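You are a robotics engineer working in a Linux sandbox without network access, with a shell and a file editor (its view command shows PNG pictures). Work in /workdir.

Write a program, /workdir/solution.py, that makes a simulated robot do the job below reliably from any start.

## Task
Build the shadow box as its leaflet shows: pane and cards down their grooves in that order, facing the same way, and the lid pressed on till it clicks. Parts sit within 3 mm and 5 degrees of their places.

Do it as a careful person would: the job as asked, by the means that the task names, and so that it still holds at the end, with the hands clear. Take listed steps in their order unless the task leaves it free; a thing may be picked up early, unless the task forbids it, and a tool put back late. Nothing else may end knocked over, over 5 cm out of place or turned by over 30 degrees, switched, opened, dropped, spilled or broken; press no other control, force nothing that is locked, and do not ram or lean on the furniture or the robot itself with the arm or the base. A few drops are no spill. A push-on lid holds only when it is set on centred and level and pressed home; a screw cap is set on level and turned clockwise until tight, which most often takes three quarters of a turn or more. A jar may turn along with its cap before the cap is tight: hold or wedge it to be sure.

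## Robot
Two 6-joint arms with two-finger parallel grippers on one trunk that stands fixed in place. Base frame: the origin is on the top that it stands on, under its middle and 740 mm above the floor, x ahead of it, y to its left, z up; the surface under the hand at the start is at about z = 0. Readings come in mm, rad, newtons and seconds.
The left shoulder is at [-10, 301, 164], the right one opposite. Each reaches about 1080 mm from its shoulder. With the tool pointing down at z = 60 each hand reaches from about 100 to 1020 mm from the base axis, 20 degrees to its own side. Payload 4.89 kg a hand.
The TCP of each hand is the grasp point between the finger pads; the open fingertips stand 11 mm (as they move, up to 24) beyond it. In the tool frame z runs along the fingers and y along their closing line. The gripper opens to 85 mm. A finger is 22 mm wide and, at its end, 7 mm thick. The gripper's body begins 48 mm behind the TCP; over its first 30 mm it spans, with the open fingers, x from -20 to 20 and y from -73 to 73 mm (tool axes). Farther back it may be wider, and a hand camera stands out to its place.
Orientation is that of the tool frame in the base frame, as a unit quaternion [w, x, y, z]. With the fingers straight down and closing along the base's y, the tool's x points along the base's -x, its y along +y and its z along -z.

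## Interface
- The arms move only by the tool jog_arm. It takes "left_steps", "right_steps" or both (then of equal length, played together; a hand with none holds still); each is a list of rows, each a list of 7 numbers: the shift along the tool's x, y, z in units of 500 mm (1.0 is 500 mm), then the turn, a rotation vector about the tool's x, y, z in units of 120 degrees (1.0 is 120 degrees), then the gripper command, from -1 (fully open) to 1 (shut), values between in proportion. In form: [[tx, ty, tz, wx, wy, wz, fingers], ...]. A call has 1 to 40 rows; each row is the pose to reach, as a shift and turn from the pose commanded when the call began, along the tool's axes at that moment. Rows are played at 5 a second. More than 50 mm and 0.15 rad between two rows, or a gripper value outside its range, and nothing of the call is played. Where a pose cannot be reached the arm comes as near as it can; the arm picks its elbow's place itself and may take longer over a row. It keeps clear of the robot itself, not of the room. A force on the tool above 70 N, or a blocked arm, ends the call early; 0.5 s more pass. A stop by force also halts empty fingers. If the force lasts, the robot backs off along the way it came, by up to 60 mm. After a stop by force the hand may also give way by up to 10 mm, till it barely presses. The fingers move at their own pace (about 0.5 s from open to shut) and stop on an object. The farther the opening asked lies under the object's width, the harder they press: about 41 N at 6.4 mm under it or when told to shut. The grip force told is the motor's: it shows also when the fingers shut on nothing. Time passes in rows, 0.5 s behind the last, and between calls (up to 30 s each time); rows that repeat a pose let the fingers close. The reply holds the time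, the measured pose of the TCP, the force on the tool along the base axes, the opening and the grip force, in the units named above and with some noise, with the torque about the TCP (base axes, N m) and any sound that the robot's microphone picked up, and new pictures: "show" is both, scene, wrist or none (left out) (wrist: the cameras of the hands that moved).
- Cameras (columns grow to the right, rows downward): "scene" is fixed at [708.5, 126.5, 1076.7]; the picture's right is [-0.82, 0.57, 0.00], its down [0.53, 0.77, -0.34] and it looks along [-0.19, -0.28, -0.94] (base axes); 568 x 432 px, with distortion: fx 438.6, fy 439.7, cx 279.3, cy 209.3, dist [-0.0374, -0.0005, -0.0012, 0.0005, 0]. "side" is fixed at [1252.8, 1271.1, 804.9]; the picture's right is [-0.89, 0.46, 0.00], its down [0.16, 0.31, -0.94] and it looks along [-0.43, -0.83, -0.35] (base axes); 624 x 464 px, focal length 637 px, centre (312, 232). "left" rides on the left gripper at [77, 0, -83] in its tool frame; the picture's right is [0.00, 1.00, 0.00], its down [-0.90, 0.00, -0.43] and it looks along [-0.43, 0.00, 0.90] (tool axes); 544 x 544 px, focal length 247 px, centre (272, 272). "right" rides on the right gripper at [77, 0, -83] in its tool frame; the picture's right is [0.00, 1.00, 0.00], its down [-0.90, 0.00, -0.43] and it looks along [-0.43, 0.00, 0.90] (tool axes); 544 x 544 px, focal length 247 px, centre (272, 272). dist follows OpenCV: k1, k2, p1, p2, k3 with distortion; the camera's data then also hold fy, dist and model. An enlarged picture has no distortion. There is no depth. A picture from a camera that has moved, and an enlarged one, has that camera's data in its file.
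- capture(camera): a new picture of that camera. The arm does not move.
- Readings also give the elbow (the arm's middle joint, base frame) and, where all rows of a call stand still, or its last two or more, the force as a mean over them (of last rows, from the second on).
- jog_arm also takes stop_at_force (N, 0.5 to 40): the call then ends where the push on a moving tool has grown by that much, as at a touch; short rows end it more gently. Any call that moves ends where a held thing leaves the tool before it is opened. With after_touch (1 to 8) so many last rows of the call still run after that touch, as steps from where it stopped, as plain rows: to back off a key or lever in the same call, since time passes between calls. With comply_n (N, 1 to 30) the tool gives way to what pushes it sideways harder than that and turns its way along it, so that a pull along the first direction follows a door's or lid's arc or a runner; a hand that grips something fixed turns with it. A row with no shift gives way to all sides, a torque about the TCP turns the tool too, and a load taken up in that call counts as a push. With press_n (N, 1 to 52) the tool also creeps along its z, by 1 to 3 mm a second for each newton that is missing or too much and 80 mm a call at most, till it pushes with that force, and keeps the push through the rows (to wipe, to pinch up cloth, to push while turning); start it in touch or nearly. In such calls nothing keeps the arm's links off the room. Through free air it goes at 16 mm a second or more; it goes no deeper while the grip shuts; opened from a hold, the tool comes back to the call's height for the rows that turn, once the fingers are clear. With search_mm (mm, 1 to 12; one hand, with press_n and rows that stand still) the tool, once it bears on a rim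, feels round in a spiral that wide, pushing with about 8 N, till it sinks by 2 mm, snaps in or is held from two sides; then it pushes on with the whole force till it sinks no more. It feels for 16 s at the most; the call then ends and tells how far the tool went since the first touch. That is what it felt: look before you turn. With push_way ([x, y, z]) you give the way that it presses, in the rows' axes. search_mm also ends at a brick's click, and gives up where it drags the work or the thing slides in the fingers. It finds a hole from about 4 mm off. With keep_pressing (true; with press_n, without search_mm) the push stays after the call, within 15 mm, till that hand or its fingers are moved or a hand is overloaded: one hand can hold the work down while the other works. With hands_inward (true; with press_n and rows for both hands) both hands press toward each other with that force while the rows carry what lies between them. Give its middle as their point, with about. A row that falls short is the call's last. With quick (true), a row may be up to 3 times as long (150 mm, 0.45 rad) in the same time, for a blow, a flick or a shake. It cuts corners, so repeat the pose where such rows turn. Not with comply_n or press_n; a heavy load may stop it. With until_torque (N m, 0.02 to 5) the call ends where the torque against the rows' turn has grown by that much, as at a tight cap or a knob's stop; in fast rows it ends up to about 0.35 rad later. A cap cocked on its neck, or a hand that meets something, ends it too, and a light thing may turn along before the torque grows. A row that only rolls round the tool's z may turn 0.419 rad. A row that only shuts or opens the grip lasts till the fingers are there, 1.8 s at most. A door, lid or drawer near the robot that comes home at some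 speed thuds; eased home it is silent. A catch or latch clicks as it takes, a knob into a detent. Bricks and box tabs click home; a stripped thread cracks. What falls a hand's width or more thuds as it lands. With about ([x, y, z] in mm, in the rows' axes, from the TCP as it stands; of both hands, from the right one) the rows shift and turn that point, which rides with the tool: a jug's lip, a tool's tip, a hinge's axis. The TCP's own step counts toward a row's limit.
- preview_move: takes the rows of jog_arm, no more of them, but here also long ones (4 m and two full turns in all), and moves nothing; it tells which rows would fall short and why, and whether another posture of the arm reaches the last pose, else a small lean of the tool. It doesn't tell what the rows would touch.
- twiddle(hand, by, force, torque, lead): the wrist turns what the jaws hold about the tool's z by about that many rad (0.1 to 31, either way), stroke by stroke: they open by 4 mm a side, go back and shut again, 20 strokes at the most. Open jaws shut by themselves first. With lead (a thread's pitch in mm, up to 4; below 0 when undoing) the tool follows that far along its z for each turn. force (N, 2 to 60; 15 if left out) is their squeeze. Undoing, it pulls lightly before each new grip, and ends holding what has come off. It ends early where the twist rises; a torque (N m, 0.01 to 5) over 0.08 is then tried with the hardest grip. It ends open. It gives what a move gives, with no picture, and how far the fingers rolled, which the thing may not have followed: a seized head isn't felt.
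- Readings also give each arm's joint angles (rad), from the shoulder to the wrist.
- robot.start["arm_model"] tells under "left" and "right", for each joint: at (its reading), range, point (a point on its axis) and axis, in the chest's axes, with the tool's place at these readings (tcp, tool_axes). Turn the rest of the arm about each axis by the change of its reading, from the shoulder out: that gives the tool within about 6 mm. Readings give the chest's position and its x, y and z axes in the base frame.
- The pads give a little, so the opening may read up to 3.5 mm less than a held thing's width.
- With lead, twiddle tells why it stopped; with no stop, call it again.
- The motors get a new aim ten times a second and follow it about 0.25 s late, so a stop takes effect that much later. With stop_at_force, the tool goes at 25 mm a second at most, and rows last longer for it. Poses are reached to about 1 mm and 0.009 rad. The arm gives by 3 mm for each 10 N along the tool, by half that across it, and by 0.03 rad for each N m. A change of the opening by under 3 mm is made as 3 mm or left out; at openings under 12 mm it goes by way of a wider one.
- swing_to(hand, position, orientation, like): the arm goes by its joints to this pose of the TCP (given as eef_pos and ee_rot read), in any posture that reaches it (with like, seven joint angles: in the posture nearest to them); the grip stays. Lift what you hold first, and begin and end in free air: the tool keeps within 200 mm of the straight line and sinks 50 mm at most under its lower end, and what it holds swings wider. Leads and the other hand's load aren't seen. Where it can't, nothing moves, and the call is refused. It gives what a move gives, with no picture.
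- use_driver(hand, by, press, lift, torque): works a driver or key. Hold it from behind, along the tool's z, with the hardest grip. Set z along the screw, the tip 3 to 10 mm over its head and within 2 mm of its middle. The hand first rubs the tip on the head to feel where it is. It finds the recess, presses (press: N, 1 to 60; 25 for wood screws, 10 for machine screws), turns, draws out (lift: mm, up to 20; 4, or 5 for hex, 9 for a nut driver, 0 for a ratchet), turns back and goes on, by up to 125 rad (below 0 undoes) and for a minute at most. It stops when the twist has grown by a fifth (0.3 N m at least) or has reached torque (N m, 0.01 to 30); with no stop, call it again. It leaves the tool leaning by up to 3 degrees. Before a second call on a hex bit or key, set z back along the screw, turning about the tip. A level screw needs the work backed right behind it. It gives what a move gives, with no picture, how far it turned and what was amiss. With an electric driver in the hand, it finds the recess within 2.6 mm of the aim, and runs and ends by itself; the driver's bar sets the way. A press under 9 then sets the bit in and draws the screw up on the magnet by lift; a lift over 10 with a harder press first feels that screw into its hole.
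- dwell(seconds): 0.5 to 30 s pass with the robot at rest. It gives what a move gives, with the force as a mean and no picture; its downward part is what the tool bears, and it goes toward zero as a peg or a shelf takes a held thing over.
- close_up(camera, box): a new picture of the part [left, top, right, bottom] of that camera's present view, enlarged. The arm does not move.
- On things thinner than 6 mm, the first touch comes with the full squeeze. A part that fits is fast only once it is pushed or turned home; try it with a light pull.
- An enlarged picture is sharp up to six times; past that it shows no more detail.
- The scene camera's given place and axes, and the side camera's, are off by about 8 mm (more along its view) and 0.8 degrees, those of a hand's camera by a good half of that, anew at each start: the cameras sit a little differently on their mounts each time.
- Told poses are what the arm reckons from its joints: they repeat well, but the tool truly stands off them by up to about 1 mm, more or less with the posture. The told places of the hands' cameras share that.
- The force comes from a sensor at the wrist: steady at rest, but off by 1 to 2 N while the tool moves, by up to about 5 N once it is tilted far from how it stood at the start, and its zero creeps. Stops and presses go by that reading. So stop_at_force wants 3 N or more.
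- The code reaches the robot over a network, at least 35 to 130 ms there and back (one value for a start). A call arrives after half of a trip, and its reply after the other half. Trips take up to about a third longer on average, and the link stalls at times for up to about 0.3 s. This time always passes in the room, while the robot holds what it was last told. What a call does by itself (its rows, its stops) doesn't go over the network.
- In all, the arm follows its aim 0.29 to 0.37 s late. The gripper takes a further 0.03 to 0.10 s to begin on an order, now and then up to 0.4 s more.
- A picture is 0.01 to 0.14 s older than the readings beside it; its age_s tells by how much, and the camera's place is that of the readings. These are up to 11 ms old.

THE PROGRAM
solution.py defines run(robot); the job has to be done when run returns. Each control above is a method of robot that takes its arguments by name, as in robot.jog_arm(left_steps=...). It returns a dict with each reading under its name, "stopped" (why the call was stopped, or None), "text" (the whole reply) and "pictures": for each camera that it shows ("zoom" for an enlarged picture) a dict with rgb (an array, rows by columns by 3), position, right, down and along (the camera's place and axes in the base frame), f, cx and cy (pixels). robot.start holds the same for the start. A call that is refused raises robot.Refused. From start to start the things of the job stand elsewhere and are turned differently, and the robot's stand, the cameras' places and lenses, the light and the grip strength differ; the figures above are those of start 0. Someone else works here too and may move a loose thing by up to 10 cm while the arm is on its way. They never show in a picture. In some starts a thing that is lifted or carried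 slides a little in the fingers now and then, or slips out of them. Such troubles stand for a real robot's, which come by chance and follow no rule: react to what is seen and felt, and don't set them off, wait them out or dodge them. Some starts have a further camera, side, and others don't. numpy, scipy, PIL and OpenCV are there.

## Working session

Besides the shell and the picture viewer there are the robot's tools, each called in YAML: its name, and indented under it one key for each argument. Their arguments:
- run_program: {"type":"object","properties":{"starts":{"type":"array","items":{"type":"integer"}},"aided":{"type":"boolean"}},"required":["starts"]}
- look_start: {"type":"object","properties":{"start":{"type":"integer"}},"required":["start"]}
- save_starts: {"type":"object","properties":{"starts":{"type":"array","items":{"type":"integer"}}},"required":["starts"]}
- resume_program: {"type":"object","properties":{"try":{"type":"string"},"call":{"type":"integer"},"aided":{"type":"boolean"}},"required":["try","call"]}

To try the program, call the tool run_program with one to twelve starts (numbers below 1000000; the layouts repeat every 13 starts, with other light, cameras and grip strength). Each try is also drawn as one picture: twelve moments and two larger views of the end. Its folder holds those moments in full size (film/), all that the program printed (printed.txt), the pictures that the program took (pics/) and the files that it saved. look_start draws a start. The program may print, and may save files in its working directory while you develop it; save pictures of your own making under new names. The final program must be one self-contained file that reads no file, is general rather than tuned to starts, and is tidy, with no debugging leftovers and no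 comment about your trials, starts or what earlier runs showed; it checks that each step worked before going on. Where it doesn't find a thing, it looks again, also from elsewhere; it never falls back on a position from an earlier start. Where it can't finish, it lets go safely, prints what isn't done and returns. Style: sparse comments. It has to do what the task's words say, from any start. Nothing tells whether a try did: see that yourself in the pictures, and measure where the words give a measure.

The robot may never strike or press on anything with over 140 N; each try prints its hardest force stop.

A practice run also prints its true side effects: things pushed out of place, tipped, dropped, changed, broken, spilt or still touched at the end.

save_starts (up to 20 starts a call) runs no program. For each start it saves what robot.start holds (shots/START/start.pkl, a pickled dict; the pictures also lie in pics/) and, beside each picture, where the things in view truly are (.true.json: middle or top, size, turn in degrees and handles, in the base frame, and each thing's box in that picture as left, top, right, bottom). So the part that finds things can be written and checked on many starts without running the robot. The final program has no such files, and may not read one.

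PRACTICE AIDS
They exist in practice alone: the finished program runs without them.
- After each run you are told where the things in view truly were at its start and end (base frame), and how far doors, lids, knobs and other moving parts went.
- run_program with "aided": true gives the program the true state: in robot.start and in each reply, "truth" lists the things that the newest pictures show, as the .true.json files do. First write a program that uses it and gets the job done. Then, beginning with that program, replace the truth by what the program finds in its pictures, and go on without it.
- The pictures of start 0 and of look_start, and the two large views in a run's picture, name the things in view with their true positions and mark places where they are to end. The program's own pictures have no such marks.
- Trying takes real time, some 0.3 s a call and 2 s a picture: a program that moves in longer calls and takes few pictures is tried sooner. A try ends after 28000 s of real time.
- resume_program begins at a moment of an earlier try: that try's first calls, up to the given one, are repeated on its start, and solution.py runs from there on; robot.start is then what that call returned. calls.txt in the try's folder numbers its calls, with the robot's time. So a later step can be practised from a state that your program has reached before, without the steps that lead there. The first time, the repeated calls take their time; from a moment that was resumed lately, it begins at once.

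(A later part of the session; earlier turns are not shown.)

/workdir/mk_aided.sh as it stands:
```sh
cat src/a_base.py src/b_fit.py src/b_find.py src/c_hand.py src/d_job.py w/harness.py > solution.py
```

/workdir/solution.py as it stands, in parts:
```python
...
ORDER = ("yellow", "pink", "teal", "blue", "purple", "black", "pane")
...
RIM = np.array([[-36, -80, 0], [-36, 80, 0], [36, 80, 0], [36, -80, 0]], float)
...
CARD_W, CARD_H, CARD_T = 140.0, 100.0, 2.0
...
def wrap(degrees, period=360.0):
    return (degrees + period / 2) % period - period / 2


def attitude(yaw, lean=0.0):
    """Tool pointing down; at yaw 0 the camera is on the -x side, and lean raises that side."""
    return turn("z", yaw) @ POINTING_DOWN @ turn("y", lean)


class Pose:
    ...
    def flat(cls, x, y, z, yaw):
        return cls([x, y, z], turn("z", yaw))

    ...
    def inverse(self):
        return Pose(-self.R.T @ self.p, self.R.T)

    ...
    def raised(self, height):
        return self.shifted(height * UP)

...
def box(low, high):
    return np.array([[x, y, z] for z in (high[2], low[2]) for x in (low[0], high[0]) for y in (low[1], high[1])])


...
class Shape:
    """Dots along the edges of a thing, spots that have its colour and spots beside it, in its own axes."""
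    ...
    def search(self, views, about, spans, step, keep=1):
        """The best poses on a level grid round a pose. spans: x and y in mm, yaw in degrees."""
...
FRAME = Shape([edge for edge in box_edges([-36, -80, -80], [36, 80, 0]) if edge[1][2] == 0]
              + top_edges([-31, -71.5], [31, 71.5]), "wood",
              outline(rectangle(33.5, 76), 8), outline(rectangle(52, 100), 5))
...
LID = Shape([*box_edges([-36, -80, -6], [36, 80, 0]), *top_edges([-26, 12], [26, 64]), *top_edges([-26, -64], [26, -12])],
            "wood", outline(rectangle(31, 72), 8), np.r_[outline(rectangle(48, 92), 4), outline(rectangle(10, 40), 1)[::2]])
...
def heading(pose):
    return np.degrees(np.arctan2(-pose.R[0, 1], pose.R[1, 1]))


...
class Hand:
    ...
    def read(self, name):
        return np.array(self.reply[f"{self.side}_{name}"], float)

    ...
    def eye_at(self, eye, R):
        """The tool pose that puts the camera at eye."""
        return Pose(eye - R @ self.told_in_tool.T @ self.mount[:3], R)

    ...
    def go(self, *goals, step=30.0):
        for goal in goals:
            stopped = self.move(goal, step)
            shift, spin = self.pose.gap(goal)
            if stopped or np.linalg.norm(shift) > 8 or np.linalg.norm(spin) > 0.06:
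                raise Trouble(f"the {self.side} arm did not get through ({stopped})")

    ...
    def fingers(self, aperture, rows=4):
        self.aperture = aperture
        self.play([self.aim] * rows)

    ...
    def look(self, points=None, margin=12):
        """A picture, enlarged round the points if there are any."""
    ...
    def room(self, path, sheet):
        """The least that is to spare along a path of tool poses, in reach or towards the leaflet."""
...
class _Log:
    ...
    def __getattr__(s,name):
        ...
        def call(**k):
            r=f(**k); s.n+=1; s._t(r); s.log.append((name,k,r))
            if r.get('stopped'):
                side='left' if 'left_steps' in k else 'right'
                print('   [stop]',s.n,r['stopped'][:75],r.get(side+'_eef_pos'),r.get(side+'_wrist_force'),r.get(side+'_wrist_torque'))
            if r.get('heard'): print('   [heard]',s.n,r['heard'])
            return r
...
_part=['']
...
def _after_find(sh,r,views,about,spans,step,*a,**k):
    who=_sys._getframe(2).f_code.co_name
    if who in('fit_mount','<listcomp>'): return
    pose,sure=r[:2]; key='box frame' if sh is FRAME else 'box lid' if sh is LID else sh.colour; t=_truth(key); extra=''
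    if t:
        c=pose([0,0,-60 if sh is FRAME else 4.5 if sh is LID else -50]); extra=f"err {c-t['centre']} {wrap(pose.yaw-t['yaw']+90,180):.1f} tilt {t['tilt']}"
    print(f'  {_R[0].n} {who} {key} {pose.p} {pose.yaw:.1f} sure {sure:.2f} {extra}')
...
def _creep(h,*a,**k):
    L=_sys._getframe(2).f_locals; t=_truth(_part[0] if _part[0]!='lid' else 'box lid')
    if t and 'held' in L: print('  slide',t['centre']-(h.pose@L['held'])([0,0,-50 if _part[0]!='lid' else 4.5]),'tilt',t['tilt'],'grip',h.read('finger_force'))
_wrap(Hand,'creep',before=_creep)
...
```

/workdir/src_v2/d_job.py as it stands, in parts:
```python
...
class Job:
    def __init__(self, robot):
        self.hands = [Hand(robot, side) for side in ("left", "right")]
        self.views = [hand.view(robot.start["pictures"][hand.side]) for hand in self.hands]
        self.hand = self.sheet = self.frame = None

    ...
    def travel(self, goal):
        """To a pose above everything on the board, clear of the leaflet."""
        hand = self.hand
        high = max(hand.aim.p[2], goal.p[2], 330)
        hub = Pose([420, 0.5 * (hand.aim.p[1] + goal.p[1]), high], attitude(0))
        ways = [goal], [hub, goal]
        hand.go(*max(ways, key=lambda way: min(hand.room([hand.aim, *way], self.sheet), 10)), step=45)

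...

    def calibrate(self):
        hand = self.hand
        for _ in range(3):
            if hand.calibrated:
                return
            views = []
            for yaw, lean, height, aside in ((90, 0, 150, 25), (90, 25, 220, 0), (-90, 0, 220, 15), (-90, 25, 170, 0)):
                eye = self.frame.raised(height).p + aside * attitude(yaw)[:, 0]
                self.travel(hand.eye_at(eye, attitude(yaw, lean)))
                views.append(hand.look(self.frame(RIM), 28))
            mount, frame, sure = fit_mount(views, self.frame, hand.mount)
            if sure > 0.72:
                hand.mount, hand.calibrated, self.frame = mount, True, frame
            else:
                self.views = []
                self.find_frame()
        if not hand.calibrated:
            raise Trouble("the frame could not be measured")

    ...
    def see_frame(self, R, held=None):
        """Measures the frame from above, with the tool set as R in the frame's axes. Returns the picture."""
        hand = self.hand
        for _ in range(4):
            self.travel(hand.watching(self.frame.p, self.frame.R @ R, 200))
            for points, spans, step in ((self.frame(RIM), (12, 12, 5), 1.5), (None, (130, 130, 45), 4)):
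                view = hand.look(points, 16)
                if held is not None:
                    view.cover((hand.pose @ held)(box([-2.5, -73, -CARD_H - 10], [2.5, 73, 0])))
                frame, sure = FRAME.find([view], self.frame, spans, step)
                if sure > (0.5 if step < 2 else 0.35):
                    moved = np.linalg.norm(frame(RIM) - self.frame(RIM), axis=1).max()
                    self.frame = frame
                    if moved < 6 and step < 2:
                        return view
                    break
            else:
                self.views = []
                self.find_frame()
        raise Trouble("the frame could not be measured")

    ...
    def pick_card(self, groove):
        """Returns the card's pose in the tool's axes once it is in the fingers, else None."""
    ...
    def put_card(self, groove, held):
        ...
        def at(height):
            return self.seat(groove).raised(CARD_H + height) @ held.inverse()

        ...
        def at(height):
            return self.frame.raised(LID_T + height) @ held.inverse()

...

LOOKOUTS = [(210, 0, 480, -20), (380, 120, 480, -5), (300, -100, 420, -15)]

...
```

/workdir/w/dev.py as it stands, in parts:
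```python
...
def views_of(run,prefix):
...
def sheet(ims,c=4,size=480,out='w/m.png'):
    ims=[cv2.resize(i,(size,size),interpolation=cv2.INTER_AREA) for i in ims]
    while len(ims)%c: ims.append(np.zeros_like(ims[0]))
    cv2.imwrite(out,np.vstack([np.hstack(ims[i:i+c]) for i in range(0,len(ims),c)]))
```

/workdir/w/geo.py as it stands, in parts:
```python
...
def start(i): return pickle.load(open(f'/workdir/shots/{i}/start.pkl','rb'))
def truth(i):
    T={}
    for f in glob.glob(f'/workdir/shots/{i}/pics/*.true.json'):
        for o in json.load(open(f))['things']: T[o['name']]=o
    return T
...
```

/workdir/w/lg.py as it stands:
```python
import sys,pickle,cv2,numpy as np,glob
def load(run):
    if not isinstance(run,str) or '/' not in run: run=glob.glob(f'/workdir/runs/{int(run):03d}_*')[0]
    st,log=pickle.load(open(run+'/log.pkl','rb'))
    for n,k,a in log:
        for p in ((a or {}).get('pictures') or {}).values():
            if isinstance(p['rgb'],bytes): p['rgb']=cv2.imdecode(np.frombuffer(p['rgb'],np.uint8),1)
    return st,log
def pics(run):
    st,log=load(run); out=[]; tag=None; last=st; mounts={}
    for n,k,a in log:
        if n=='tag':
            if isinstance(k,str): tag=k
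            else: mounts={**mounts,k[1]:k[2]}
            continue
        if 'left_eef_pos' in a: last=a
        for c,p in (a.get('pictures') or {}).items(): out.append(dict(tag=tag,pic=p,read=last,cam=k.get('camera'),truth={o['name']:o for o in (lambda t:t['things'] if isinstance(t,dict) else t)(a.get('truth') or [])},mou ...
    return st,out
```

```bash
cd /workdir && python3 - <<'EOF'
s=open('src/d_job.py').read()
s=s.replace('''    def calibrate(self):''','''    def circle(self, point, size):
        """Pictures of the place round a point, from three sides."""
        hand, views = self.hand, []
        corners = box([*point[:2] - size, 0], [*point[:2] + size, CARD_H])
        for x, y, z, yaw, lean in VIEWPOINTS:
            pose = hand.eye_at(np.array([point[0] + x, point[1] + y, z]), attitude(yaw, lean))
            if len(views) < 3 and hand.room([pose], self.sheet) > 10:
                self.travel(pose)
                views.append(hand.look(corners, 0))
        return views

    def calibrate(self):''')
s=s.replace("LOOKOUTS = [","VIEWPOINTS = [(40, -110, 370, 90, 0), (40, 110, 370, -90, 0), (-130, 0, 400, 0, -10), (110, 0, 370, 0, 15),\n              (0, 0, 400, 0, 0)]\nLOOKOUTS = [")
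s=s.replace("self.frame(RIM), (12, 12, 5), 1.5), (None","self.frame(RIM), (12, 12, 5), 1.5), (None").replace("view = hand.look(points, 16)","view = hand.look(points, 28)")
open('src/d_job.py','w').write(s)
EOF
cat > w/harness.py <<'EOF'


# ---- practice harness
import pickle as _pk, sys as _sys, os as _os, re as _re, builtins as _bi
np.set_printoptions(precision=1,suppress=True,linewidth=200)
_m=_re.search(r'start(\d+)',_os.getcwd()); SEED=int(_m.group(1)) if _m else 0
_rng=np.random.default_rng(SEED)
CFG=dict(drops={},fast=False,last=None,only_look=False)
#CFG#
_out=open('log.txt','w',buffering=1)
def _p(*a): _bi.print(*a,file=_out)
def print(*a): _p('PRINT',*a); _bi.print(*a)
class _Log:
    def __init__(s, robot):
        s._r=robot; s.start=robot.start; s.Refused=robot.Refused; s.log=[]; s.truth={}; s._t(robot.start); s.n=0; s.drop=None; s.carried=0
    def _t(s,r):
        t=r.get('truth') or []
        for o in (t['things'] if isinstance(t,dict) else t):
            old=s.truth.get(o['name']); s.truth[o['name']]=o
            if not old or np.linalg.norm(np.subtract(old['centre'],o['centre']))<=2.5: continue
            if _part[0] not in o['name'] or (old['centre'][2]==o['centre'][2]<65): _p('   [moved]',s.n,o['name'],old['centre'],o['centre'],o['yaw'],o['tilt'])
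    def __getattr__(s,name):
        f=getattr(s._r,name)
        def call(**k):
            key=next((x for x in k if x.endswith('_steps')),None); cut=False
            if name=='jog_arm' and s.drop is not None and k[key][0][6]>0.99 and max(abs(v) for v in k[key][-1][:3])>0.04:
                rows=k[key]
                if s.drop<len(rows):
                    rows=[r[:6]+[0.66] if i>=s.drop else r for i,r in enumerate(rows)][:s.drop+3]; k[key]=rows+[rows[-1]]*3; cut=True; s.drop=None
                else: s.drop-=len(rows)
            r=f(**k); s.n+=1
            if cut:
                r=f(**{key:[[0]*6+[1]]*4},show='none'); s.n+=1; r['stopped']='let go by the harness'
            s._t(r); keep={**r,'pictures':{c:{**p,'rgb':cv2.imencode('.png',np.asarray(p['rgb']))[1].tobytes()} for c,p in (r.get('pictures') or {}).items()}}
            s.log.append((name,k,keep))
            if r.get('stopped'):
                side=key[:-6] if key else k.get('hand')
                _p('   [stop]',s.n,r['stopped'][:75],r.get(side+'_eef_pos'),r.get(side+'_wrist_force'),r.get(side+'_wrist_torque'))
            if r.get('heard'): _p('   [heard]',s.n,r['heard'])
            return r
        return call
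    def tag(s,t): s.log.append(('tag',t,None))
_R=[None]; _part=['-']; _fast=[False]
def _truth(key):
    return next((o for n,o in _R[0].truth.items() if key in n),None)
def _wrap(cls,name,after=None,before=None):
    f=getattr(cls,name,None)
    if f is None: return
    def g(self,*a,**k):
        if before: before(self,*a,**k)
        r=f(self,*a,**k)
        if after: after(self,r,*a,**k)
        return r
    setattr(cls,name,g)
def _key(sh): return 'box frame' if sh is FRAME else 'box lid' if sh is LID else sh.colour
def _true_pose(sh):
    t=_truth(_key(sh)); return Pose.flat(*np.add(t['centre'],[0,0,60 if sh is FRAME else -4.5 if sh is LID else 50]),wrap(t['yaw']-90,180))
class _Dummy:
    def cover(s,*a): pass
_look=Hand.look
def _hlook(h,*a,**k):
    who=_sys._getframe(1).f_code.co_name
    if _fast[0] and who not in('calibrate','circle'): return _Dummy()
    _R[0].tag(('mount',h.side,h.mount.copy())); _R[0].tag(who+' '+_part[0]); return _look(h,*a,**k)
Hand.look=_hlook
_find=Shape.find
def _sfind(sh,views,*a,**k):
    if isinstance(views[0],_Dummy): return _true_pose(sh),0.8
    r=_find(sh,views,*a,**k); who=_sys._getframe(1).f_code.co_name
    if who!='fit_mount':
        pose,sure=r[:2]; t=_truth(_key(sh)); extra=''
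        if t:
            c=pose([0,0,-60 if sh is FRAME else 4.5 if sh is LID else -50]); extra=f"err {c-t['centre']} {wrap(pose.yaw-t['yaw']+90,180):.1f} tilt {t['tilt']}"
        _p(f'  {_R[0].n} {who} {_key(sh)} {pose.p} {pose.yaw:.1f} sure {sure:.2f} {extra}')
    return r
Shape.find=_sfind
_locate=Job.locate
Job.locate=lambda j,sh,*a:_true_pose(sh) if _fast[0] else _locate(j,sh,*a)
_wrap(Job,'choose',lambda j,r,*a:_p('  chose',r[0].side,round(heading(r[1].inverse())),r[1].inverse().p,'room',round(r[0].room([p@r[1].inverse() for p in a[1]],j.sheet))))
class _Done(Exception): pass
_fit_card=Job.fit_card
def _fc(j,g):
    _part[0]=ORDER[g]; _p('==',ORDER[g],_R[0].n); _R[0].drop=CFG['drops'].get(g); _fast[0]=CFG['fast'] and (g not in CFG['drops'] or CFG['only_look'])
    if g in CFG['drops']: _p('  drop at row',_R[0].drop)
    try:
        if CFG['only_look']:
            held=j.pick_card(g)
            try: j.put_card(g,held)
            except Trouble:
                j.hand.fingers(85); at=j.hand.pose.p; j.hand.go(j.hand.aim.raised(max(0,280-at[2]))); j.circle(at,150)
                t=_truth(ORDER[g]); _p('  REST',ORDER[g],'from',at,t['centre'],t['yaw'],t['tilt'],t.get('size'))
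        else: _fit_card(j,g)
    finally:
        t=_truth(ORDER[g]); f=_truth('box frame')
        if t: _p('  end',np.subtract(t['centre'],f['centre']),t['yaw'],t['tilt'])
    if g==CFG['last']: raise _Done
Job.fit_card=_fc
def _bl(j): _part[0]='lid'; _fast[0]=False; _R[0].drop=CFG['drops'].get(7); _p('== lid',_R[0].n)
_wrap(Job,'fit_lid',None,_bl)
_fm=fit_mount
def fit_mount(views,frame,mount):
    r=_fm(views,frame,mount); d=r[0]-mount; _p('  mount',d[:3],np.degrees(d[3:]),r[1].p,round(r[1].yaw,2),round(r[2],2)); return r
def _creep(h,*a,**k):
    L=_sys._getframe(2).f_locals; t=_truth(_part[0] if _part[0]!='lid' else 'box lid')
    if t and L.get('held') is not None: _p('  slide',t['centre']-(h.pose@L['held'])([0,0,-50 if _part[0]!='lid' else 4.5]),'tilt',t['tilt'],'grip',h.read('finger_force'))
_wrap(Hand,'creep',before=_creep)
_run=run
def run(robot):
    r=_R[0]=_Log(robot); _fast[0]=CFG['fast']
    try: _run(r)
    except _Done: pass
    finally: _pk.dump((robot.start,r.log),open('log.pkl','wb'))
EOF
cat > mk.py <<'EOF'
import sys,ast,glob
src=''.join(open(f).read() for f in sorted(glob.glob('/workdir/src/*.py')))
if sys.argv[1:]!=['final']: src+=open('/workdir/w/harness.py').read().replace('#CFG#',' '.join(sys.argv[1:]))
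ast.parse(src); open('/workdir/solution.py','w').write(src); print(len(src.splitlines()),'lines')
EOF
python3 mk.py "a,b=int(_rng.choice([0,2,3,5])),int(_rng.choice([1,4,6])); CFG.update(fast=True,only_look=True,last=max(a,b),drops={a:int(_rng.integers(3,19)),b:int(_rng.integers(3,19))})"
```

```text
984 lines
```

run_program:
  starts: [113,114,115,116,117,118,119,120,121,122,123,124]
  aided: true

```text
start 113: the program ran to its end; ended at 150 s after 56 calls; force stops 0; side effects: none; picture: runs/011_start113/film.png
truly, at the start (base frame, mm): shadow box frame middle [445.0, 0.0, 70.0], turned 90.0 degrees; white rimmed pane middle [577.0, 206.0, 59.0], turned 90.0 degrees; black scenery card middle [510.0, -234.0, 59.0], turned 90.0 degrees; purple scenery card middle [477.0, 205.0, 59.0], turned 90.0 degrees; blue scenery card middle [589.0, -234.0, 59.0], turned 90.0 degrees; teal scenery card middle [429.0, -235.0, 59.0], turned 90.0 degrees; pink scenery card middle [376.0, 205.0, 59.0], turned 90.0 degrees; yellow scenery card middle [350.0, -236.0, 59.0], turned 90.0 degrees; shadow box lid middle [587.0, -14.0, 26.0], turned 90.0 degrees; shadow box board middle [477.0, -15.0, 13.0], turned 90.0 degrees
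truly, at the end (base frame, mm): shadow box frame middle [445.0, 0.0, 70.0], turned 90.0 degrees; white rimmed pane middle [577.0, 206.0, 59.0], turned 90.0 degrees; black scenery card middle [511.0, -234.0, 59.0], turned 90.0 degrees; purple scenery card middle [477.0, 205.0, 59.0], turned 90.0 degrees; blue scenery card middle [589.0, -234.0, 59.0], turned 90.0 degrees; teal scenery card middle [482.0, -182.0, 67.0], turned 0.0 degrees; pink scenery card middle [327.0, 205.0, 16.0], turned 92.0 degrees; yellow scenery card middle [418.0, 1.0, 73.0], turned 90.0 degrees; shadow box lid middle [587.0, -14.0, 26.0], turned 90.0 degrees; shadow box board middle [477.0, -15.0, 13.0], turned 90.0 degrees; shadow box leaflet middle [173.0, -39.0, 133.0], turned 88.0 degrees

start 114: the program ran to its end; ended at 571 s after 222 calls; force stops 0; side effects: none; picture: runs/011_start114/film.png
truly, at the start (base frame, mm): shadow box frame middle [445.0, 100.0, 70.0], turned 90.0 degrees; white rimmed pane middle [576.0, 331.0, 59.0], turned 91.0 degrees; black scenery card middle [511.0, -110.0, 59.0], turned 91.0 degrees; purple scenery card middle [476.0, 330.0, 59.0], turned 91.0 degrees; blue scenery card middle [589.0, -109.0, 59.0], turned 91.0 degrees; teal scenery card middle [429.0, -111.0, 59.0], turned 91.0 degrees; pink scenery card middle [374.0, 329.0, 59.0], turned 91.0 degrees; yellow scenery card middle [350.0, -111.0, 59.0], turned 91.0 degrees; shadow box lid middle [587.0, 111.0, 26.0], turned 91.0 degrees; shadow box board middle [477.0, 110.0, 13.0], turned 91.0 degrees
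truly, at the end (base frame, mm): shadow box frame middle [446.0, 100.0, 70.0], turned 90.0 degrees; white rimmed pane middle [576.0, 331.0, 59.0], turned 91.0 degrees; black scenery card middle [511.0, -110.0, 59.0], turned 91.0 degrees; purple scenery card middle [476.0, 330.0, 59.0], turned 91.0 degrees; blue scenery card middle [419.0, 107.0, 152.0], turned 81.0 degrees; teal scenery card middle [436.0, 102.0, 73.0], turned 90.0 degrees; pink scenery card middle [427.0, 100.0, 73.0], turned 90.0 degrees; yellow scenery card middle [430.0, 92.0, 138.0], turned 44.0 degrees; shadow box lid middle [579.0, 10.0, 34.0], turned 92.0 degrees; shadow box board middle [477.0, 110.0, 13.0], turned 91.0 degrees; shadow box leaflet middle [178.0, 23.0, 133.0], turned 88.0 degrees
not done: the frame could not be measured
not done: the frame could not be measured
not done: the frame could not be measured

start 115: the program ran to its end; ended at 296 s after 124 calls; force stops 0; side effects: none; picture: runs/011_start115/film.png
truly, at the start (base frame, mm): shadow box frame middle [445.0, 50.0, 70.0], turned 90.0 degrees; white rimmed pane middle [577.0, 280.0, 59.0], turned 90.0 degrees; black scenery card middle [506.0, -160.0, 59.0], turned 90.0 degrees; purple scenery card middle [478.0, 280.0, 59.0], turned 90.0 degrees; blue scenery card middle [584.0, -161.0, 59.0], turned 90.0 degrees; teal scenery card middle [424.0, -160.0, 59.0], turned 90.0 degrees; pink scenery card middle [376.0, 280.0, 59.0], turned 90.0 degrees; yellow scenery card middle [346.0, -160.0, 59.0], turned 90.0 degrees; shadow box lid middle [589.0, 92.0, 26.0], turned 98.0 degrees; shadow box leaflet middle [189.0, -56.0, 133.0], turned 90.0 degrees
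truly, at the end (base frame, mm): shadow box frame middle [445.0, 50.0, 70.0], turned 90.0 degrees; white rimmed pane middle [474.0, 310.0, 25.0], turned 36.0 degrees; black scenery card middle [449.0, 49.0, 163.0], turned 90.0 degrees; purple scenery card middle [454.0, 49.0, 73.0], turned 90.0 degrees; blue scenery card middle [557.0, -160.0, 26.0], turned 90.0 degrees; teal scenery card middle [437.0, 50.0, 73.0], turned 90.0 degrees; pink scenery card middle [427.0, 50.0, 73.0], turned 90.0 degrees; yellow scenery card middle [418.0, 50.0, 73.0], turned 90.0 degrees; shadow box lid middle [590.0, 92.0, 26.0], turned 98.0 degrees; shadow box board middle [476.0, 60.0, 13.0], turned 90.0 degrees; shadow box leaflet middle [189.0, -56.0, 133.0], turned 90.0 degrees

start 116: the program ran to its end; ended at 108 s after 41 calls; force stops 0; side effects: none; picture: runs/011_start116/film.png
truly, at the start (base frame, mm): shadow box frame middle [445.0, -100.0, 70.0], turned 90.0 degrees; white rimmed pane middle [583.0, 130.0, 59.0], turned 89.0 degrees; black scenery card middle [506.0, -309.0, 59.0], turned 89.0 degrees; purple scenery card middle [483.0, 132.0, 59.0], turned 89.0 degrees; blue scenery card middle [584.0, -310.0, 59.0], turned 89.0 degrees; teal scenery card middle [424.0, -308.0, 59.0], turned 89.0 degrees; pink scenery card middle [381.0, 133.0, 59.0], turned 89.0 degrees; yellow scenery card middle [346.0, -306.0, 59.0], turned 89.0 degrees; shadow box lid middle [614.0, -38.0, 26.0], turned 88.0 degrees
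truly, at the end (base frame, mm): shadow box frame middle [445.0, -100.0, 70.0], turned 90.0 degrees; white rimmed pane middle [583.0, 130.0, 59.0], turned 89.0 degrees; black scenery card middle [506.0, -309.0, 59.0], turned 89.0 degrees; purple scenery card middle [483.0, 132.0, 59.0], turned 89.0 degrees; blue scenery card middle [584.0, -310.0, 59.0], turned 89.0 degrees; teal scenery card middle [427.0, -307.0, 59.0], turned 89.0 degrees; pink scenery card middle [440.0, -90.0, 143.0], turned 88.0 degrees; yellow scenery card middle [385.0, -305.0, 53.0], turned 89.0 degrees; shadow box lid middle [614.0, -38.0, 26.0], turned 88.0 degrees; shadow box leaflet middle [175.0, -77.0, 133.0], turned 90.0 degrees; shadow box board middle [478.0, -88.0, 13.0], turned 89.0 degrees

start 117: the program ran to its end; ended at 348 s after 141 calls; force stops 0; side effects: none; picture: runs/011_start117/film.png
truly, at the start (base frame, mm): shadow box frame middle [445.0, -50.0, 70.0], turned 90.0 degrees; white rimmed pane middle [576.0, 167.0, 59.0], turned 91.0 degrees; black scenery card middle [511.0, -274.0, 59.0], turned 91.0 degrees; purple scenery card middle [476.0, 166.0, 59.0], turned 91.0 degrees; blue scenery card middle [590.0, -273.0, 59.0], turned 91.0 degrees; teal scenery card middle [430.0, -274.0, 59.0], turned 91.0 degrees; pink scenery card middle [375.0, 165.0, 59.0], turned 91.0 degrees; yellow scenery card middle [351.0, -275.0, 59.0], turned 91.0 degrees; shadow box lid middle [598.0, -94.0, 26.0], turned -58.0 degrees
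truly, at the end (base frame, mm): shadow box frame middle [445.0, -50.0, 70.0], turned 90.0 degrees; white rimmed pane middle [522.0, 165.0, 26.0], turned 91.0 degrees; black scenery card middle [463.0, -50.0, 73.0], turned 90.0 degrees; purple scenery card middle [454.0, -50.0, 73.0], turned 90.0 degrees; blue scenery card middle [445.0, -49.0, 73.0], turned 90.0 degrees; teal scenery card middle [436.0, -50.0, 73.0], turned 90.0 degrees; pink scenery card middle [427.0, -50.0, 73.0], turned 90.0 degrees; yellow scenery card middle [305.0, -277.0, 17.0], turned 77.0 degrees; shadow box lid middle [598.0, -94.0, 26.0], turned -58.0 degrees; shadow box board middle [477.0, -54.0, 13.0], turned 91.0 degrees

start 118: the program ran to its end; ended at 312 s after 117 calls; force stops 0; side effects: none; picture: runs/011_start118/film.png
truly, at the start (base frame, mm): shadow box frame middle [445.0, -50.0, 70.0], turned 90.0 degrees; white rimmed pane middle [571.0, 170.0, 59.0], turned 90.0 degrees; black scenery card middle [501.0, -270.0, 59.0], turned 90.0 degrees; purple scenery card middle [471.0, 170.0, 59.0], turned 90.0 degrees; blue scenery card middle [580.0, -270.0, 59.0], turned 90.0 degrees; teal scenery card middle [420.0, -270.0, 59.0], turned 90.0 degrees; pink scenery card middle [370.0, 170.0, 59.0], turned 90.0 degrees; yellow scenery card middle [341.0, -270.0, 59.0], turned 90.0 degrees; shadow box lid middle [601.0, -54.0, 26.0], turned -76.0 degrees; shadow box leaflet middle [183.0, -120.0, 133.0], turned 89.0 degrees; shadow box board middle [470.0, -50.0, 13.0], turned 90.0 degrees
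truly, at the end (base frame, mm): shadow box frame middle [445.0, -50.0, 70.0], turned 90.0 degrees; white rimmed pane middle [330.0, -28.0, 10.0], turned 89.0 degrees; black scenery card middle [463.0, -48.0, 73.0], turned 90.0 degrees; purple scenery card middle [454.0, -50.0, 73.0], turned 90.0 degrees; blue scenery card middle [445.0, -50.0, 73.0], turned 90.0 degrees; teal scenery card middle [432.0, -206.0, 66.0], turned 90.0 degrees; pink scenery card middle [427.0, -50.0, 73.0], turned 90.0 degrees; yellow scenery card middle [418.0, -50.0, 73.0], turned 90.0 degrees; shadow box lid middle [601.0, -54.0, 26.0], turned -76.0 degrees; shadow box board middle [470.0, -50.0, 13.0], turned 90.0 degrees; shadow box leaflet middle [183.0, -120.0, 133.0], turned 89.0 degrees

start 119: the program ran to its end; ended at 312 s after 122 calls; force stops 0; side effects: none; picture: runs/011_start119/film.png
truly, at the start (base frame, mm): shadow box frame middle [445.0, -100.0, 70.0], turned 90.0 degrees; white rimmed pane middle [574.0, 97.0, 59.0], turned 90.0 degrees; black scenery card middle [502.0, -343.0, 59.0], turned 90.0 degrees; purple scenery card middle [474.0, 98.0, 59.0], turned 90.0 degrees; blue scenery card middle [581.0, -343.0, 59.0], turned 90.0 degrees; teal scenery card middle [421.0, -342.0, 59.0], turned 90.0 degrees; pink scenery card middle [373.0, 98.0, 59.0], turned 90.0 degrees; yellow scenery card middle [342.0, -342.0, 59.0], turned 90.0 degrees; shadow box lid middle [599.0, -148.0, 26.0], turned -60.0 degrees; shadow box board middle [472.0, -122.0, 13.0], turned 90.0 degrees; shadow box leaflet middle [180.0, -116.0, 133.0], turned 88.0 degrees
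truly, at the end (base frame, mm): shadow box frame middle [445.0, -100.0, 70.0], turned 90.0 degrees; white rimmed pane middle [534.0, -4.0, 18.0], turned 128.0 degrees; black scenery card middle [463.0, -99.0, 73.0], turned 90.0 degrees; purple scenery card middle [454.0, -101.0, 73.0], turned 90.0 degrees; blue scenery card middle [445.0, -99.0, 73.0], turned 90.0 degrees; teal scenery card middle [371.0, -323.0, 26.0], turned 90.0 degrees; pink scenery card middle [427.0, -100.0, 73.0], turned 90.0 degrees; yellow scenery card middle [418.0, -100.0, 73.0], turned 90.0 degrees; shadow box lid middle [599.0, -148.0, 26.0], turned -60.0 degrees; shadow box board middle [472.0, -122.0, 13.0], turned 90.0 degrees; shadow box leaflet middle [180.0, -116.0, 133.0], turned 88.0 degrees

start 120: the program ran to its end; ended at 323 s after 129 calls; force stops 0; side effects: none; picture: runs/011_start120/film.png
truly, at the start (base frame, mm): shadow box frame middle [445.0, 100.0, 70.0], turned 90.0 degrees; white rimmed pane middle [571.0, 320.0, 59.0], turned 90.0 degrees; black scenery card middle [501.0, -120.0, 59.0], turned 90.0 degrees; purple scenery card middle [471.0, 320.0, 59.0], turned 90.0 degrees; blue scenery card middle [580.0, -120.0, 59.0], turned 90.0 degrees; teal scenery card middle [420.0, -120.0, 59.0], turned 90.0 degrees; pink scenery card middle [370.0, 320.0, 59.0], turned 90.0 degrees; yellow scenery card middle [341.0, -120.0, 59.0], turned 90.0 degrees; shadow box lid middle [583.0, 122.0, 26.0], turned -97.0 degrees; shadow box leaflet middle [178.0, -7.0, 133.0], turned 93.0 degrees; shadow box board middle [470.0, 100.0, 13.0], turned 90.0 degrees
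truly, at the end (base frame, mm): shadow box frame middle [445.0, 100.0, 70.0], turned 90.0 degrees; white rimmed pane middle [518.0, 320.0, 27.0], turned 90.0 degrees; black scenery card middle [463.0, 100.0, 73.0], turned 90.0 degrees; purple scenery card middle [420.0, 321.0, 26.0], turned 90.0 degrees; blue scenery card middle [580.0, -119.0, 59.0], turned 90.0 degrees; teal scenery card middle [370.0, -120.0, 26.0], turned 90.0 degrees; pink scenery card middle [427.0, 100.0, 73.0], turned 90.0 degrees; yellow scenery card middle [418.0, 100.0, 73.0], turned 90.0 degrees; shadow box lid middle [583.0, 122.0, 26.0], turned -97.0 degrees; shadow box board middle [470.0, 100.0, 13.0], turned 90.0 degrees

start 121: the program ran to its end; ended at 229 s after 95 calls; force stops 0; side effects: none; picture: runs/011_start121/film.png
truly, at the start (base frame, mm): shadow box frame middle [445.0, 50.0, 70.0], turned 90.0 degrees; white rimmed pane middle [579.0, 263.0, 59.0], turned 90.0 degrees; black scenery card middle [507.0, -176.0, 59.0], turned 90.0 degrees; purple scenery card middle [479.0, 264.0, 59.0], turned 90.0 degrees; blue scenery card middle [586.0, -177.0, 59.0], turned 90.0 degrees; teal scenery card middle [426.0, -176.0, 59.0], turned 90.0 degrees; pink scenery card middle [378.0, 264.0, 59.0], turned 90.0 degrees; yellow scenery card middle [347.0, -175.0, 59.0], turned 90.0 degrees; shadow box lid middle [581.0, 54.0, 26.0], turned 72.0 degrees; shadow box board middle [477.0, 44.0, 13.0], turned 90.0 degrees
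truly, at the end (base frame, mm): shadow box frame middle [445.0, 50.0, 70.0], turned 90.0 degrees; white rimmed pane middle [579.0, 263.0, 59.0], turned 90.0 degrees; black scenery card middle [507.0, -176.0, 59.0], turned 90.0 degrees; purple scenery card middle [478.0, 260.0, 59.0], turned 89.0 degrees; blue scenery card middle [445.0, 50.0, 73.0], turned 90.0 degrees; teal scenery card middle [424.0, -194.0, 59.0], turned 90.0 degrees; pink scenery card middle [427.0, 50.0, 73.0], turned 90.0 degrees; yellow scenery card middle [418.0, 48.0, 73.0], turned 90.0 degrees; shadow box lid middle [581.0, 54.0, 26.0], turned 72.0 degrees; shadow box board middle [477.0, 44.0, 13.0], turned 90.0 degrees; shadow box leaflet middle [190.0, 72.0, 133.0], turned 90.0 degrees

start 122: the program ran to its end; ended at 346 s after 140 calls; force stops 0; side effects: none; picture: runs/011_start122/film.png
truly, at the start (base frame, mm): shadow box frame middle [445.0, 100.0, 70.0], turned 90.0 degrees; white rimmed pane middle [576.0, 304.0, 59.0], turned 91.0 degrees; black scenery card middle [510.0, -136.0, 59.0], turned 91.0 degrees; purple scenery card middle [476.0, 303.0, 59.0], turned 91.0 degrees; blue scenery card middle [589.0, -136.0, 59.0], turned 91.0 degrees; teal scenery card middle [429.0, -137.0, 59.0], turned 91.0 degrees; pink scenery card middle [375.0, 302.0, 59.0], turned 91.0 degrees; yellow scenery card middle [350.0, -138.0, 59.0], turned 91.0 degrees; shadow box lid middle [587.0, 84.0, 26.0], turned 91.0 degrees; shadow box leaflet middle [170.0, 2.0, 133.0], turned 94.0 degrees; shadow box board middle [477.0, 83.0, 13.0], turned 91.0 degrees
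truly, at the end (base frame, mm): shadow box frame middle [444.0, 100.0, 70.0], turned 90.0 degrees; white rimmed pane middle [522.0, 304.0, 26.0], turned 91.0 degrees; black scenery card middle [506.0, -124.0, 68.0], turned 91.0 degrees; purple scenery card middle [453.0, 100.0, 73.0], turned 90.0 degrees; blue scenery card middle [444.0, 101.0, 73.0], turned 90.0 degrees; teal scenery card middle [435.0, 99.0, 73.0], turned 90.0 degrees; pink scenery card middle [426.0, 101.0, 73.0], turned 90.0 degrees; yellow scenery card middle [417.0, 98.0, 73.0], turned 90.0 degrees; shadow box lid middle [587.0, 84.0, 26.0], turned 91.0 degrees; shadow box board middle [477.0, 83.0, 13.0], turned 91.0 degrees

start 123: the program ran to its end; ended at 319 s after 134 calls; force stops 0; side effects: none; picture: runs/011_start123/film.png
truly, at the start (base frame, mm): shadow box frame middle [445.0, 0.0, 70.0], turned 90.0 degrees; white rimmed pane middle [571.0, 220.0, 59.0], turned 90.0 degrees; black scenery card middle [501.0, -220.0, 59.0], turned 90.0 degrees; purple scenery card middle [472.0, 220.0, 59.0], turned 90.0 degrees; blue scenery card middle [580.0, -220.0, 59.0], turned 90.0 degrees; teal scenery card middle [420.0, -220.0, 59.0], turned 90.0 degrees; pink scenery card middle [370.0, 220.0, 59.0], turned 90.0 degrees; yellow scenery card middle [341.0, -220.0, 59.0], turned 90.0 degrees; shadow box lid middle [580.0, 0.0, 26.0], turned 90.0 degrees; shadow box leaflet middle [182.0, -14.0, 133.0], turned 87.0 degrees
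truly, at the end (base frame, mm): shadow box frame middle [445.0, 0.0, 70.0], turned 90.0 degrees; white rimmed pane middle [516.0, 219.0, 26.0], turned 90.0 degrees; black scenery card middle [463.0, 0.0, 73.0], turned 90.0 degrees; purple scenery card middle [454.0, 0.0, 73.0], turned 90.0 degrees; blue scenery card middle [445.0, -1.0, 73.0], turned 90.0 degrees; teal scenery card middle [436.0, 0.0, 73.0], turned 90.0 degrees; pink scenery card middle [427.0, 1.0, 73.0], turned 90.0 degrees; yellow scenery card middle [399.0, -192.0, 23.0], turned 90.0 degrees; shadow box lid middle [580.0, 0.0, 26.0], turned 90.0 degrees; shadow box board middle [470.0, 0.0, 13.0], turned 90.0 degrees

start 124: the program ran to its end; ended at 349 s after 138 calls; force stops 0; side effects: none; picture: runs/011_start124/film.png
truly, at the start (base frame, mm): shadow box frame middle [445.0, -50.0, 70.0], turned 90.0 degrees; white rimmed pane middle [573.0, 144.0, 59.0], turned 90.0 degrees; black scenery card middle [502.0, -296.0, 59.0], turned 90.0 degrees; purple scenery card middle [473.0, 144.0, 59.0], turned 90.0 degrees; blue scenery card middle [581.0, -296.0, 59.0], turned 90.0 degrees; teal scenery card middle [421.0, -296.0, 59.0], turned 90.0 degrees; pink scenery card middle [372.0, 144.0, 59.0], turned 90.0 degrees; yellow scenery card middle [342.0, -296.0, 59.0], turned 90.0 degrees; shadow box lid middle [590.0, -45.0, 26.0], turned -58.0 degrees; shadow box board middle [471.0, -76.0, 13.0], turned 90.0 degrees; shadow box leaflet middle [165.0, -10.0, 133.0], turned 90.0 degrees
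truly, at the end (base frame, mm): shadow box frame middle [445.0, -50.0, 70.0], turned 90.0 degrees; white rimmed pane middle [537.0, 45.0, 25.0], turned 94.0 degrees; black scenery card middle [514.0, -239.0, 18.0], turned -7.0 degrees; purple scenery card middle [454.0, -50.0, 73.0], turned 90.0 degrees; blue scenery card middle [445.0, -50.0, 73.0], turned 90.0 degrees; teal scenery card middle [436.0, -50.0, 73.0], turned 90.0 degrees; pink scenery card middle [427.0, -50.0, 73.0], turned 90.0 degrees; yellow scenery card middle [418.0, -50.0, 73.0], turned 90.0 degrees; shadow box lid middle [590.0, -45.0, 26.0], turned -58.0 degrees; shadow box board middle [471.0, -76.0, 13.0], turned 90.0 degrees; shadow box leaflet middle [165.0, -10.0, 133.0], turned 90.0 degrees
```

```bash
cd /workdir; for d in runs/011_*; do grep -E "REST|drop at|moved.*frame|left the tool" $d/log.txt | tr '\n' ' ' | sed 's/drop at row/\n  row/g' | sed "s/^/${d:14} /" | cut -c1-170; echo; done | grep row; python3 - <<'EOF'
import sys; sys.path.insert(0,'w')
from dev import *
import glob
ims=[]
for d in sorted(glob.glob('runs/011_*')):
    V=list(views_of(d[5:],'circle'))
    for i in range(0,len(V),3):
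        v=V[i+2]; im=np.ascontiguousarray(v.rgb[...,::-1].astype(np.uint8)); cv2.putText(im,d[14:]+v.tag[6:],(4,26),0,0.9,(255,0,255),2); ims.append(im)
print(len(ims)); sheet(ims,6,330)
EOF
```

```text
113   row 5   REST pink from [375.7 200.3 252.9] [327.0, 205.0, 16.0] 92.0 105 [140.0, 2.0, 100.0]   
113   row 15   REST teal from [449.9 -21.  261. ] [482.0, -182.0, 67.0] 0.0 88 [140.0, 2.0, 100.0] 
114   row 17   REST yellow from [446.5 125.3 256.3] [426.0, 96.0, 144.0] 91.0 35 [140.0, 2.0, 100.0]   REST blue from [445.6  95.7 239.4] [419.0, 107.0, 152.0] 81.0 52 [1
114   row 5    [stop] 194 stopped in row 10 (right hand): the held thing left the tool; the commanded [577.1, 34.7, 205.4] [-0.1, 0.3, -0.3] [-0.03, -0.03, -0.04] 
115   row 6   REST blue from [ 585.  -155.4  257.2] [544.0, -160.0, 53.0] 90.0 56 [140.0, 2.0, 100.0]   REST black from [464.3  53.4 221.6] [449.0, 49.0, 163.0] 90.0 17 [
115   row 12   REST pane from [499.7 154.8 265.4] [474.0, 310.0, 25.0] 36.0 82 [140.0, 2.0, 100.0] 
116   row 11   REST yellow from [ 396.8 -213.2  258.4] [385.0, -305.0, 53.0] 89.0 56 [140.0, 2.0, 100.0]   
116   row 17   REST pink from [441.5 -76.2 259.2] [440.0, -90.0, 143.0] 88.0 41 [140.0, 2.0, 100.0] 
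117   row 7   REST yellow from [ 350.6 -271.1  257.5] [305.0, -277.0, 17.0] 77.0 104 [140.0, 2.0, 100.0]   
117   row 5   REST pane from [576.2 163.  253.3] [522.0, 165.0, 26.0] 91.0 90 [140.0, 2.0, 100.0] 
118   row 13   REST teal from [444.  -81.1 255.5] [432.0, -206.0, 66.0] 90.0 6 [140.0, 2.0, 100.0]   
118   row 18   REST pane from [444.9 -28.9 256.6] [330.0, -28.0, 10.0] 89.0 90 [140.0, 2.0, 100.0] 
119   row 12   REST teal from [ 440.9 -194.4  255.6] [371.0, -323.0, 26.0] 90.0 90 [140.0, 2.0, 100.0]   REST purple from [454.5 -95.3 227.3] [454.0, -101.0, 73.0] 90.0 0
119   row 14   REST pane from [475.  -82.3 254.9] [534.0, -4.0, 18.0] 128.0 81 [140.0, 2.0, 100.0] 
120   row 6   REST teal from [ 420.5 -115.8  257.7] [370.0, -120.0, 26.0] 90.0 90 [140.0, 2.0, 100.0]    [stop] 70 stopped in row 6 (right hand): the held thing left the 
120   row 3   REST pane from [570.8 315.8 219.1] [518.0, 320.0, 27.0] 90.0 89 [140.0, 2.0, 100.0] 
121   row 9   REST teal from [ 426.4 -172.3  257.2] [424.0, -194.0, 59.0] 90.0 2 [140.0, 2.0, 100.0]   
121   row 7   REST purple from [478.7 259.9 258.1] [478.0, 260.0, 59.0] 89.0 0 [140.0, 2.0, 100.0] 
122   row 5   REST black from [ 510.1 -132.   253.8] [506.0, -124.0, 68.0] 91.0 9 [140.0, 2.0, 100.0]   
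122   row 5   REST pane from [576.1 299.1 252.6] [522.0, 304.0, 26.0] 91.0 90 [140.0, 2.0, 100.0] 
123   row 12   REST yellow from [408.4 -81.2 258.2] [388.0, -190.0, 45.0] 94.0 45 [140.0, 2.0, 100.0]   
123   row 3   REST pane from [570.5 215.5 219.9] [516.0, 219.0, 26.0] 90.0 90 [140.0, 2.0, 100.0] 
124   row 16   REST black from [442.2 -76.1 253.9] [514.0, -239.0, 18.0] -7.0 90 [140.0, 2.0, 100.0]   
124   row 15   REST pane from [447.1 -26.7 262.9] [537.0, 45.0, 25.0] 94.0 90 [140.0, 2.0, 100.0] Traceback (most recent call last):
  File "<stdin>", line 8, in <module>
IndexError: list index out of range
```

View /workdir/w/m.png

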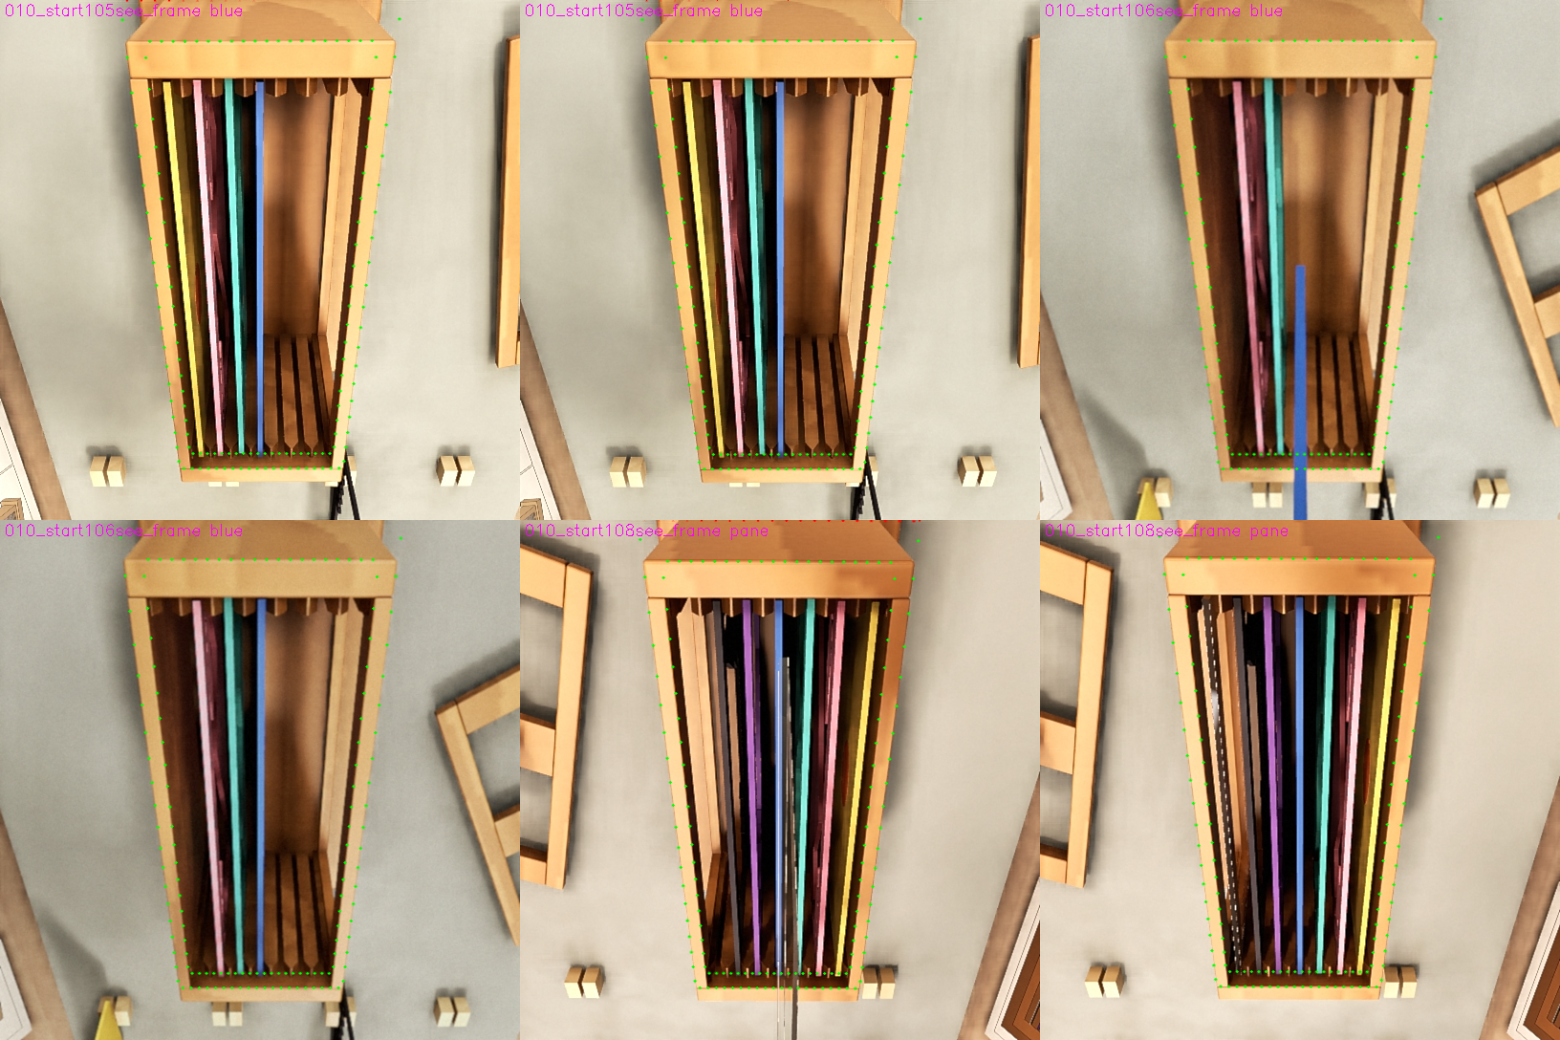

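```bash
cd /workdir && for d in runs/011_*; do grep -E -A3 "left the tool" $d/log.txt | grep -E "left the|REST" | sed "s/^/${d:14} /" | cut -c1-190; done; cat >> w/dev.py <<'EOF'
def groups(run,prefix='circle'):
    G={}
    for v in views_of(run,prefix): G.setdefault(v.tag.split()[-1],[]).append(v)
    return G
def bgr(v): return np.ascontiguousarray(v.rgb[...,::-1].astype(np.uint8))
EOF
python3 - <<'EOF'
import sys; sys.path.insert(0,'w')
from dev import *
import glob
ims=[]
for d in sorted(glob.glob('runs/011_*')):
    for name,V in groups(d[5:]).items():
        im=bgr(V[-1]); cv2.putText(im,d[14:]+name+str(len(V)),(4,26),0,0.9,(255,0,255),2); ims.append(im)
print(len(ims)); sheet(ims,6,330)
EOF
```

```text
114    [stop] 194 stopped in row 10 (right hand): the held thing left the tool; the commanded [577.1, 34.7, 205.4] [-0.1, 0.3, -0.3] [-0.03, -0.03, -0.04]
120    [stop] 70 stopped in row 6 (right hand): the held thing left the tool; the commanded  [579.4, -115.7, 217.4] [0.4, 0.2, -0.1] [-0.04, 0.05, -0.01]
120   REST blue from [ 579.4 -115.7  217.4] [580.0, -119.0, 59.0] 90.0 0 [140.0, 2.0, 100.0]
120    [stop] 84 stopped in row 8 (right hand): the held thing left the tool; the commanded  [470.7, 315.2, 240.2] [-0.2, 1.1, 0.0] [-0.17, -0.02, -0.02]
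120   REST purple from [470.8 315.3 240.3] [420.0, 321.0, 26.0] 90.0 90 [140.0, 2.0, 100.0]
27
```

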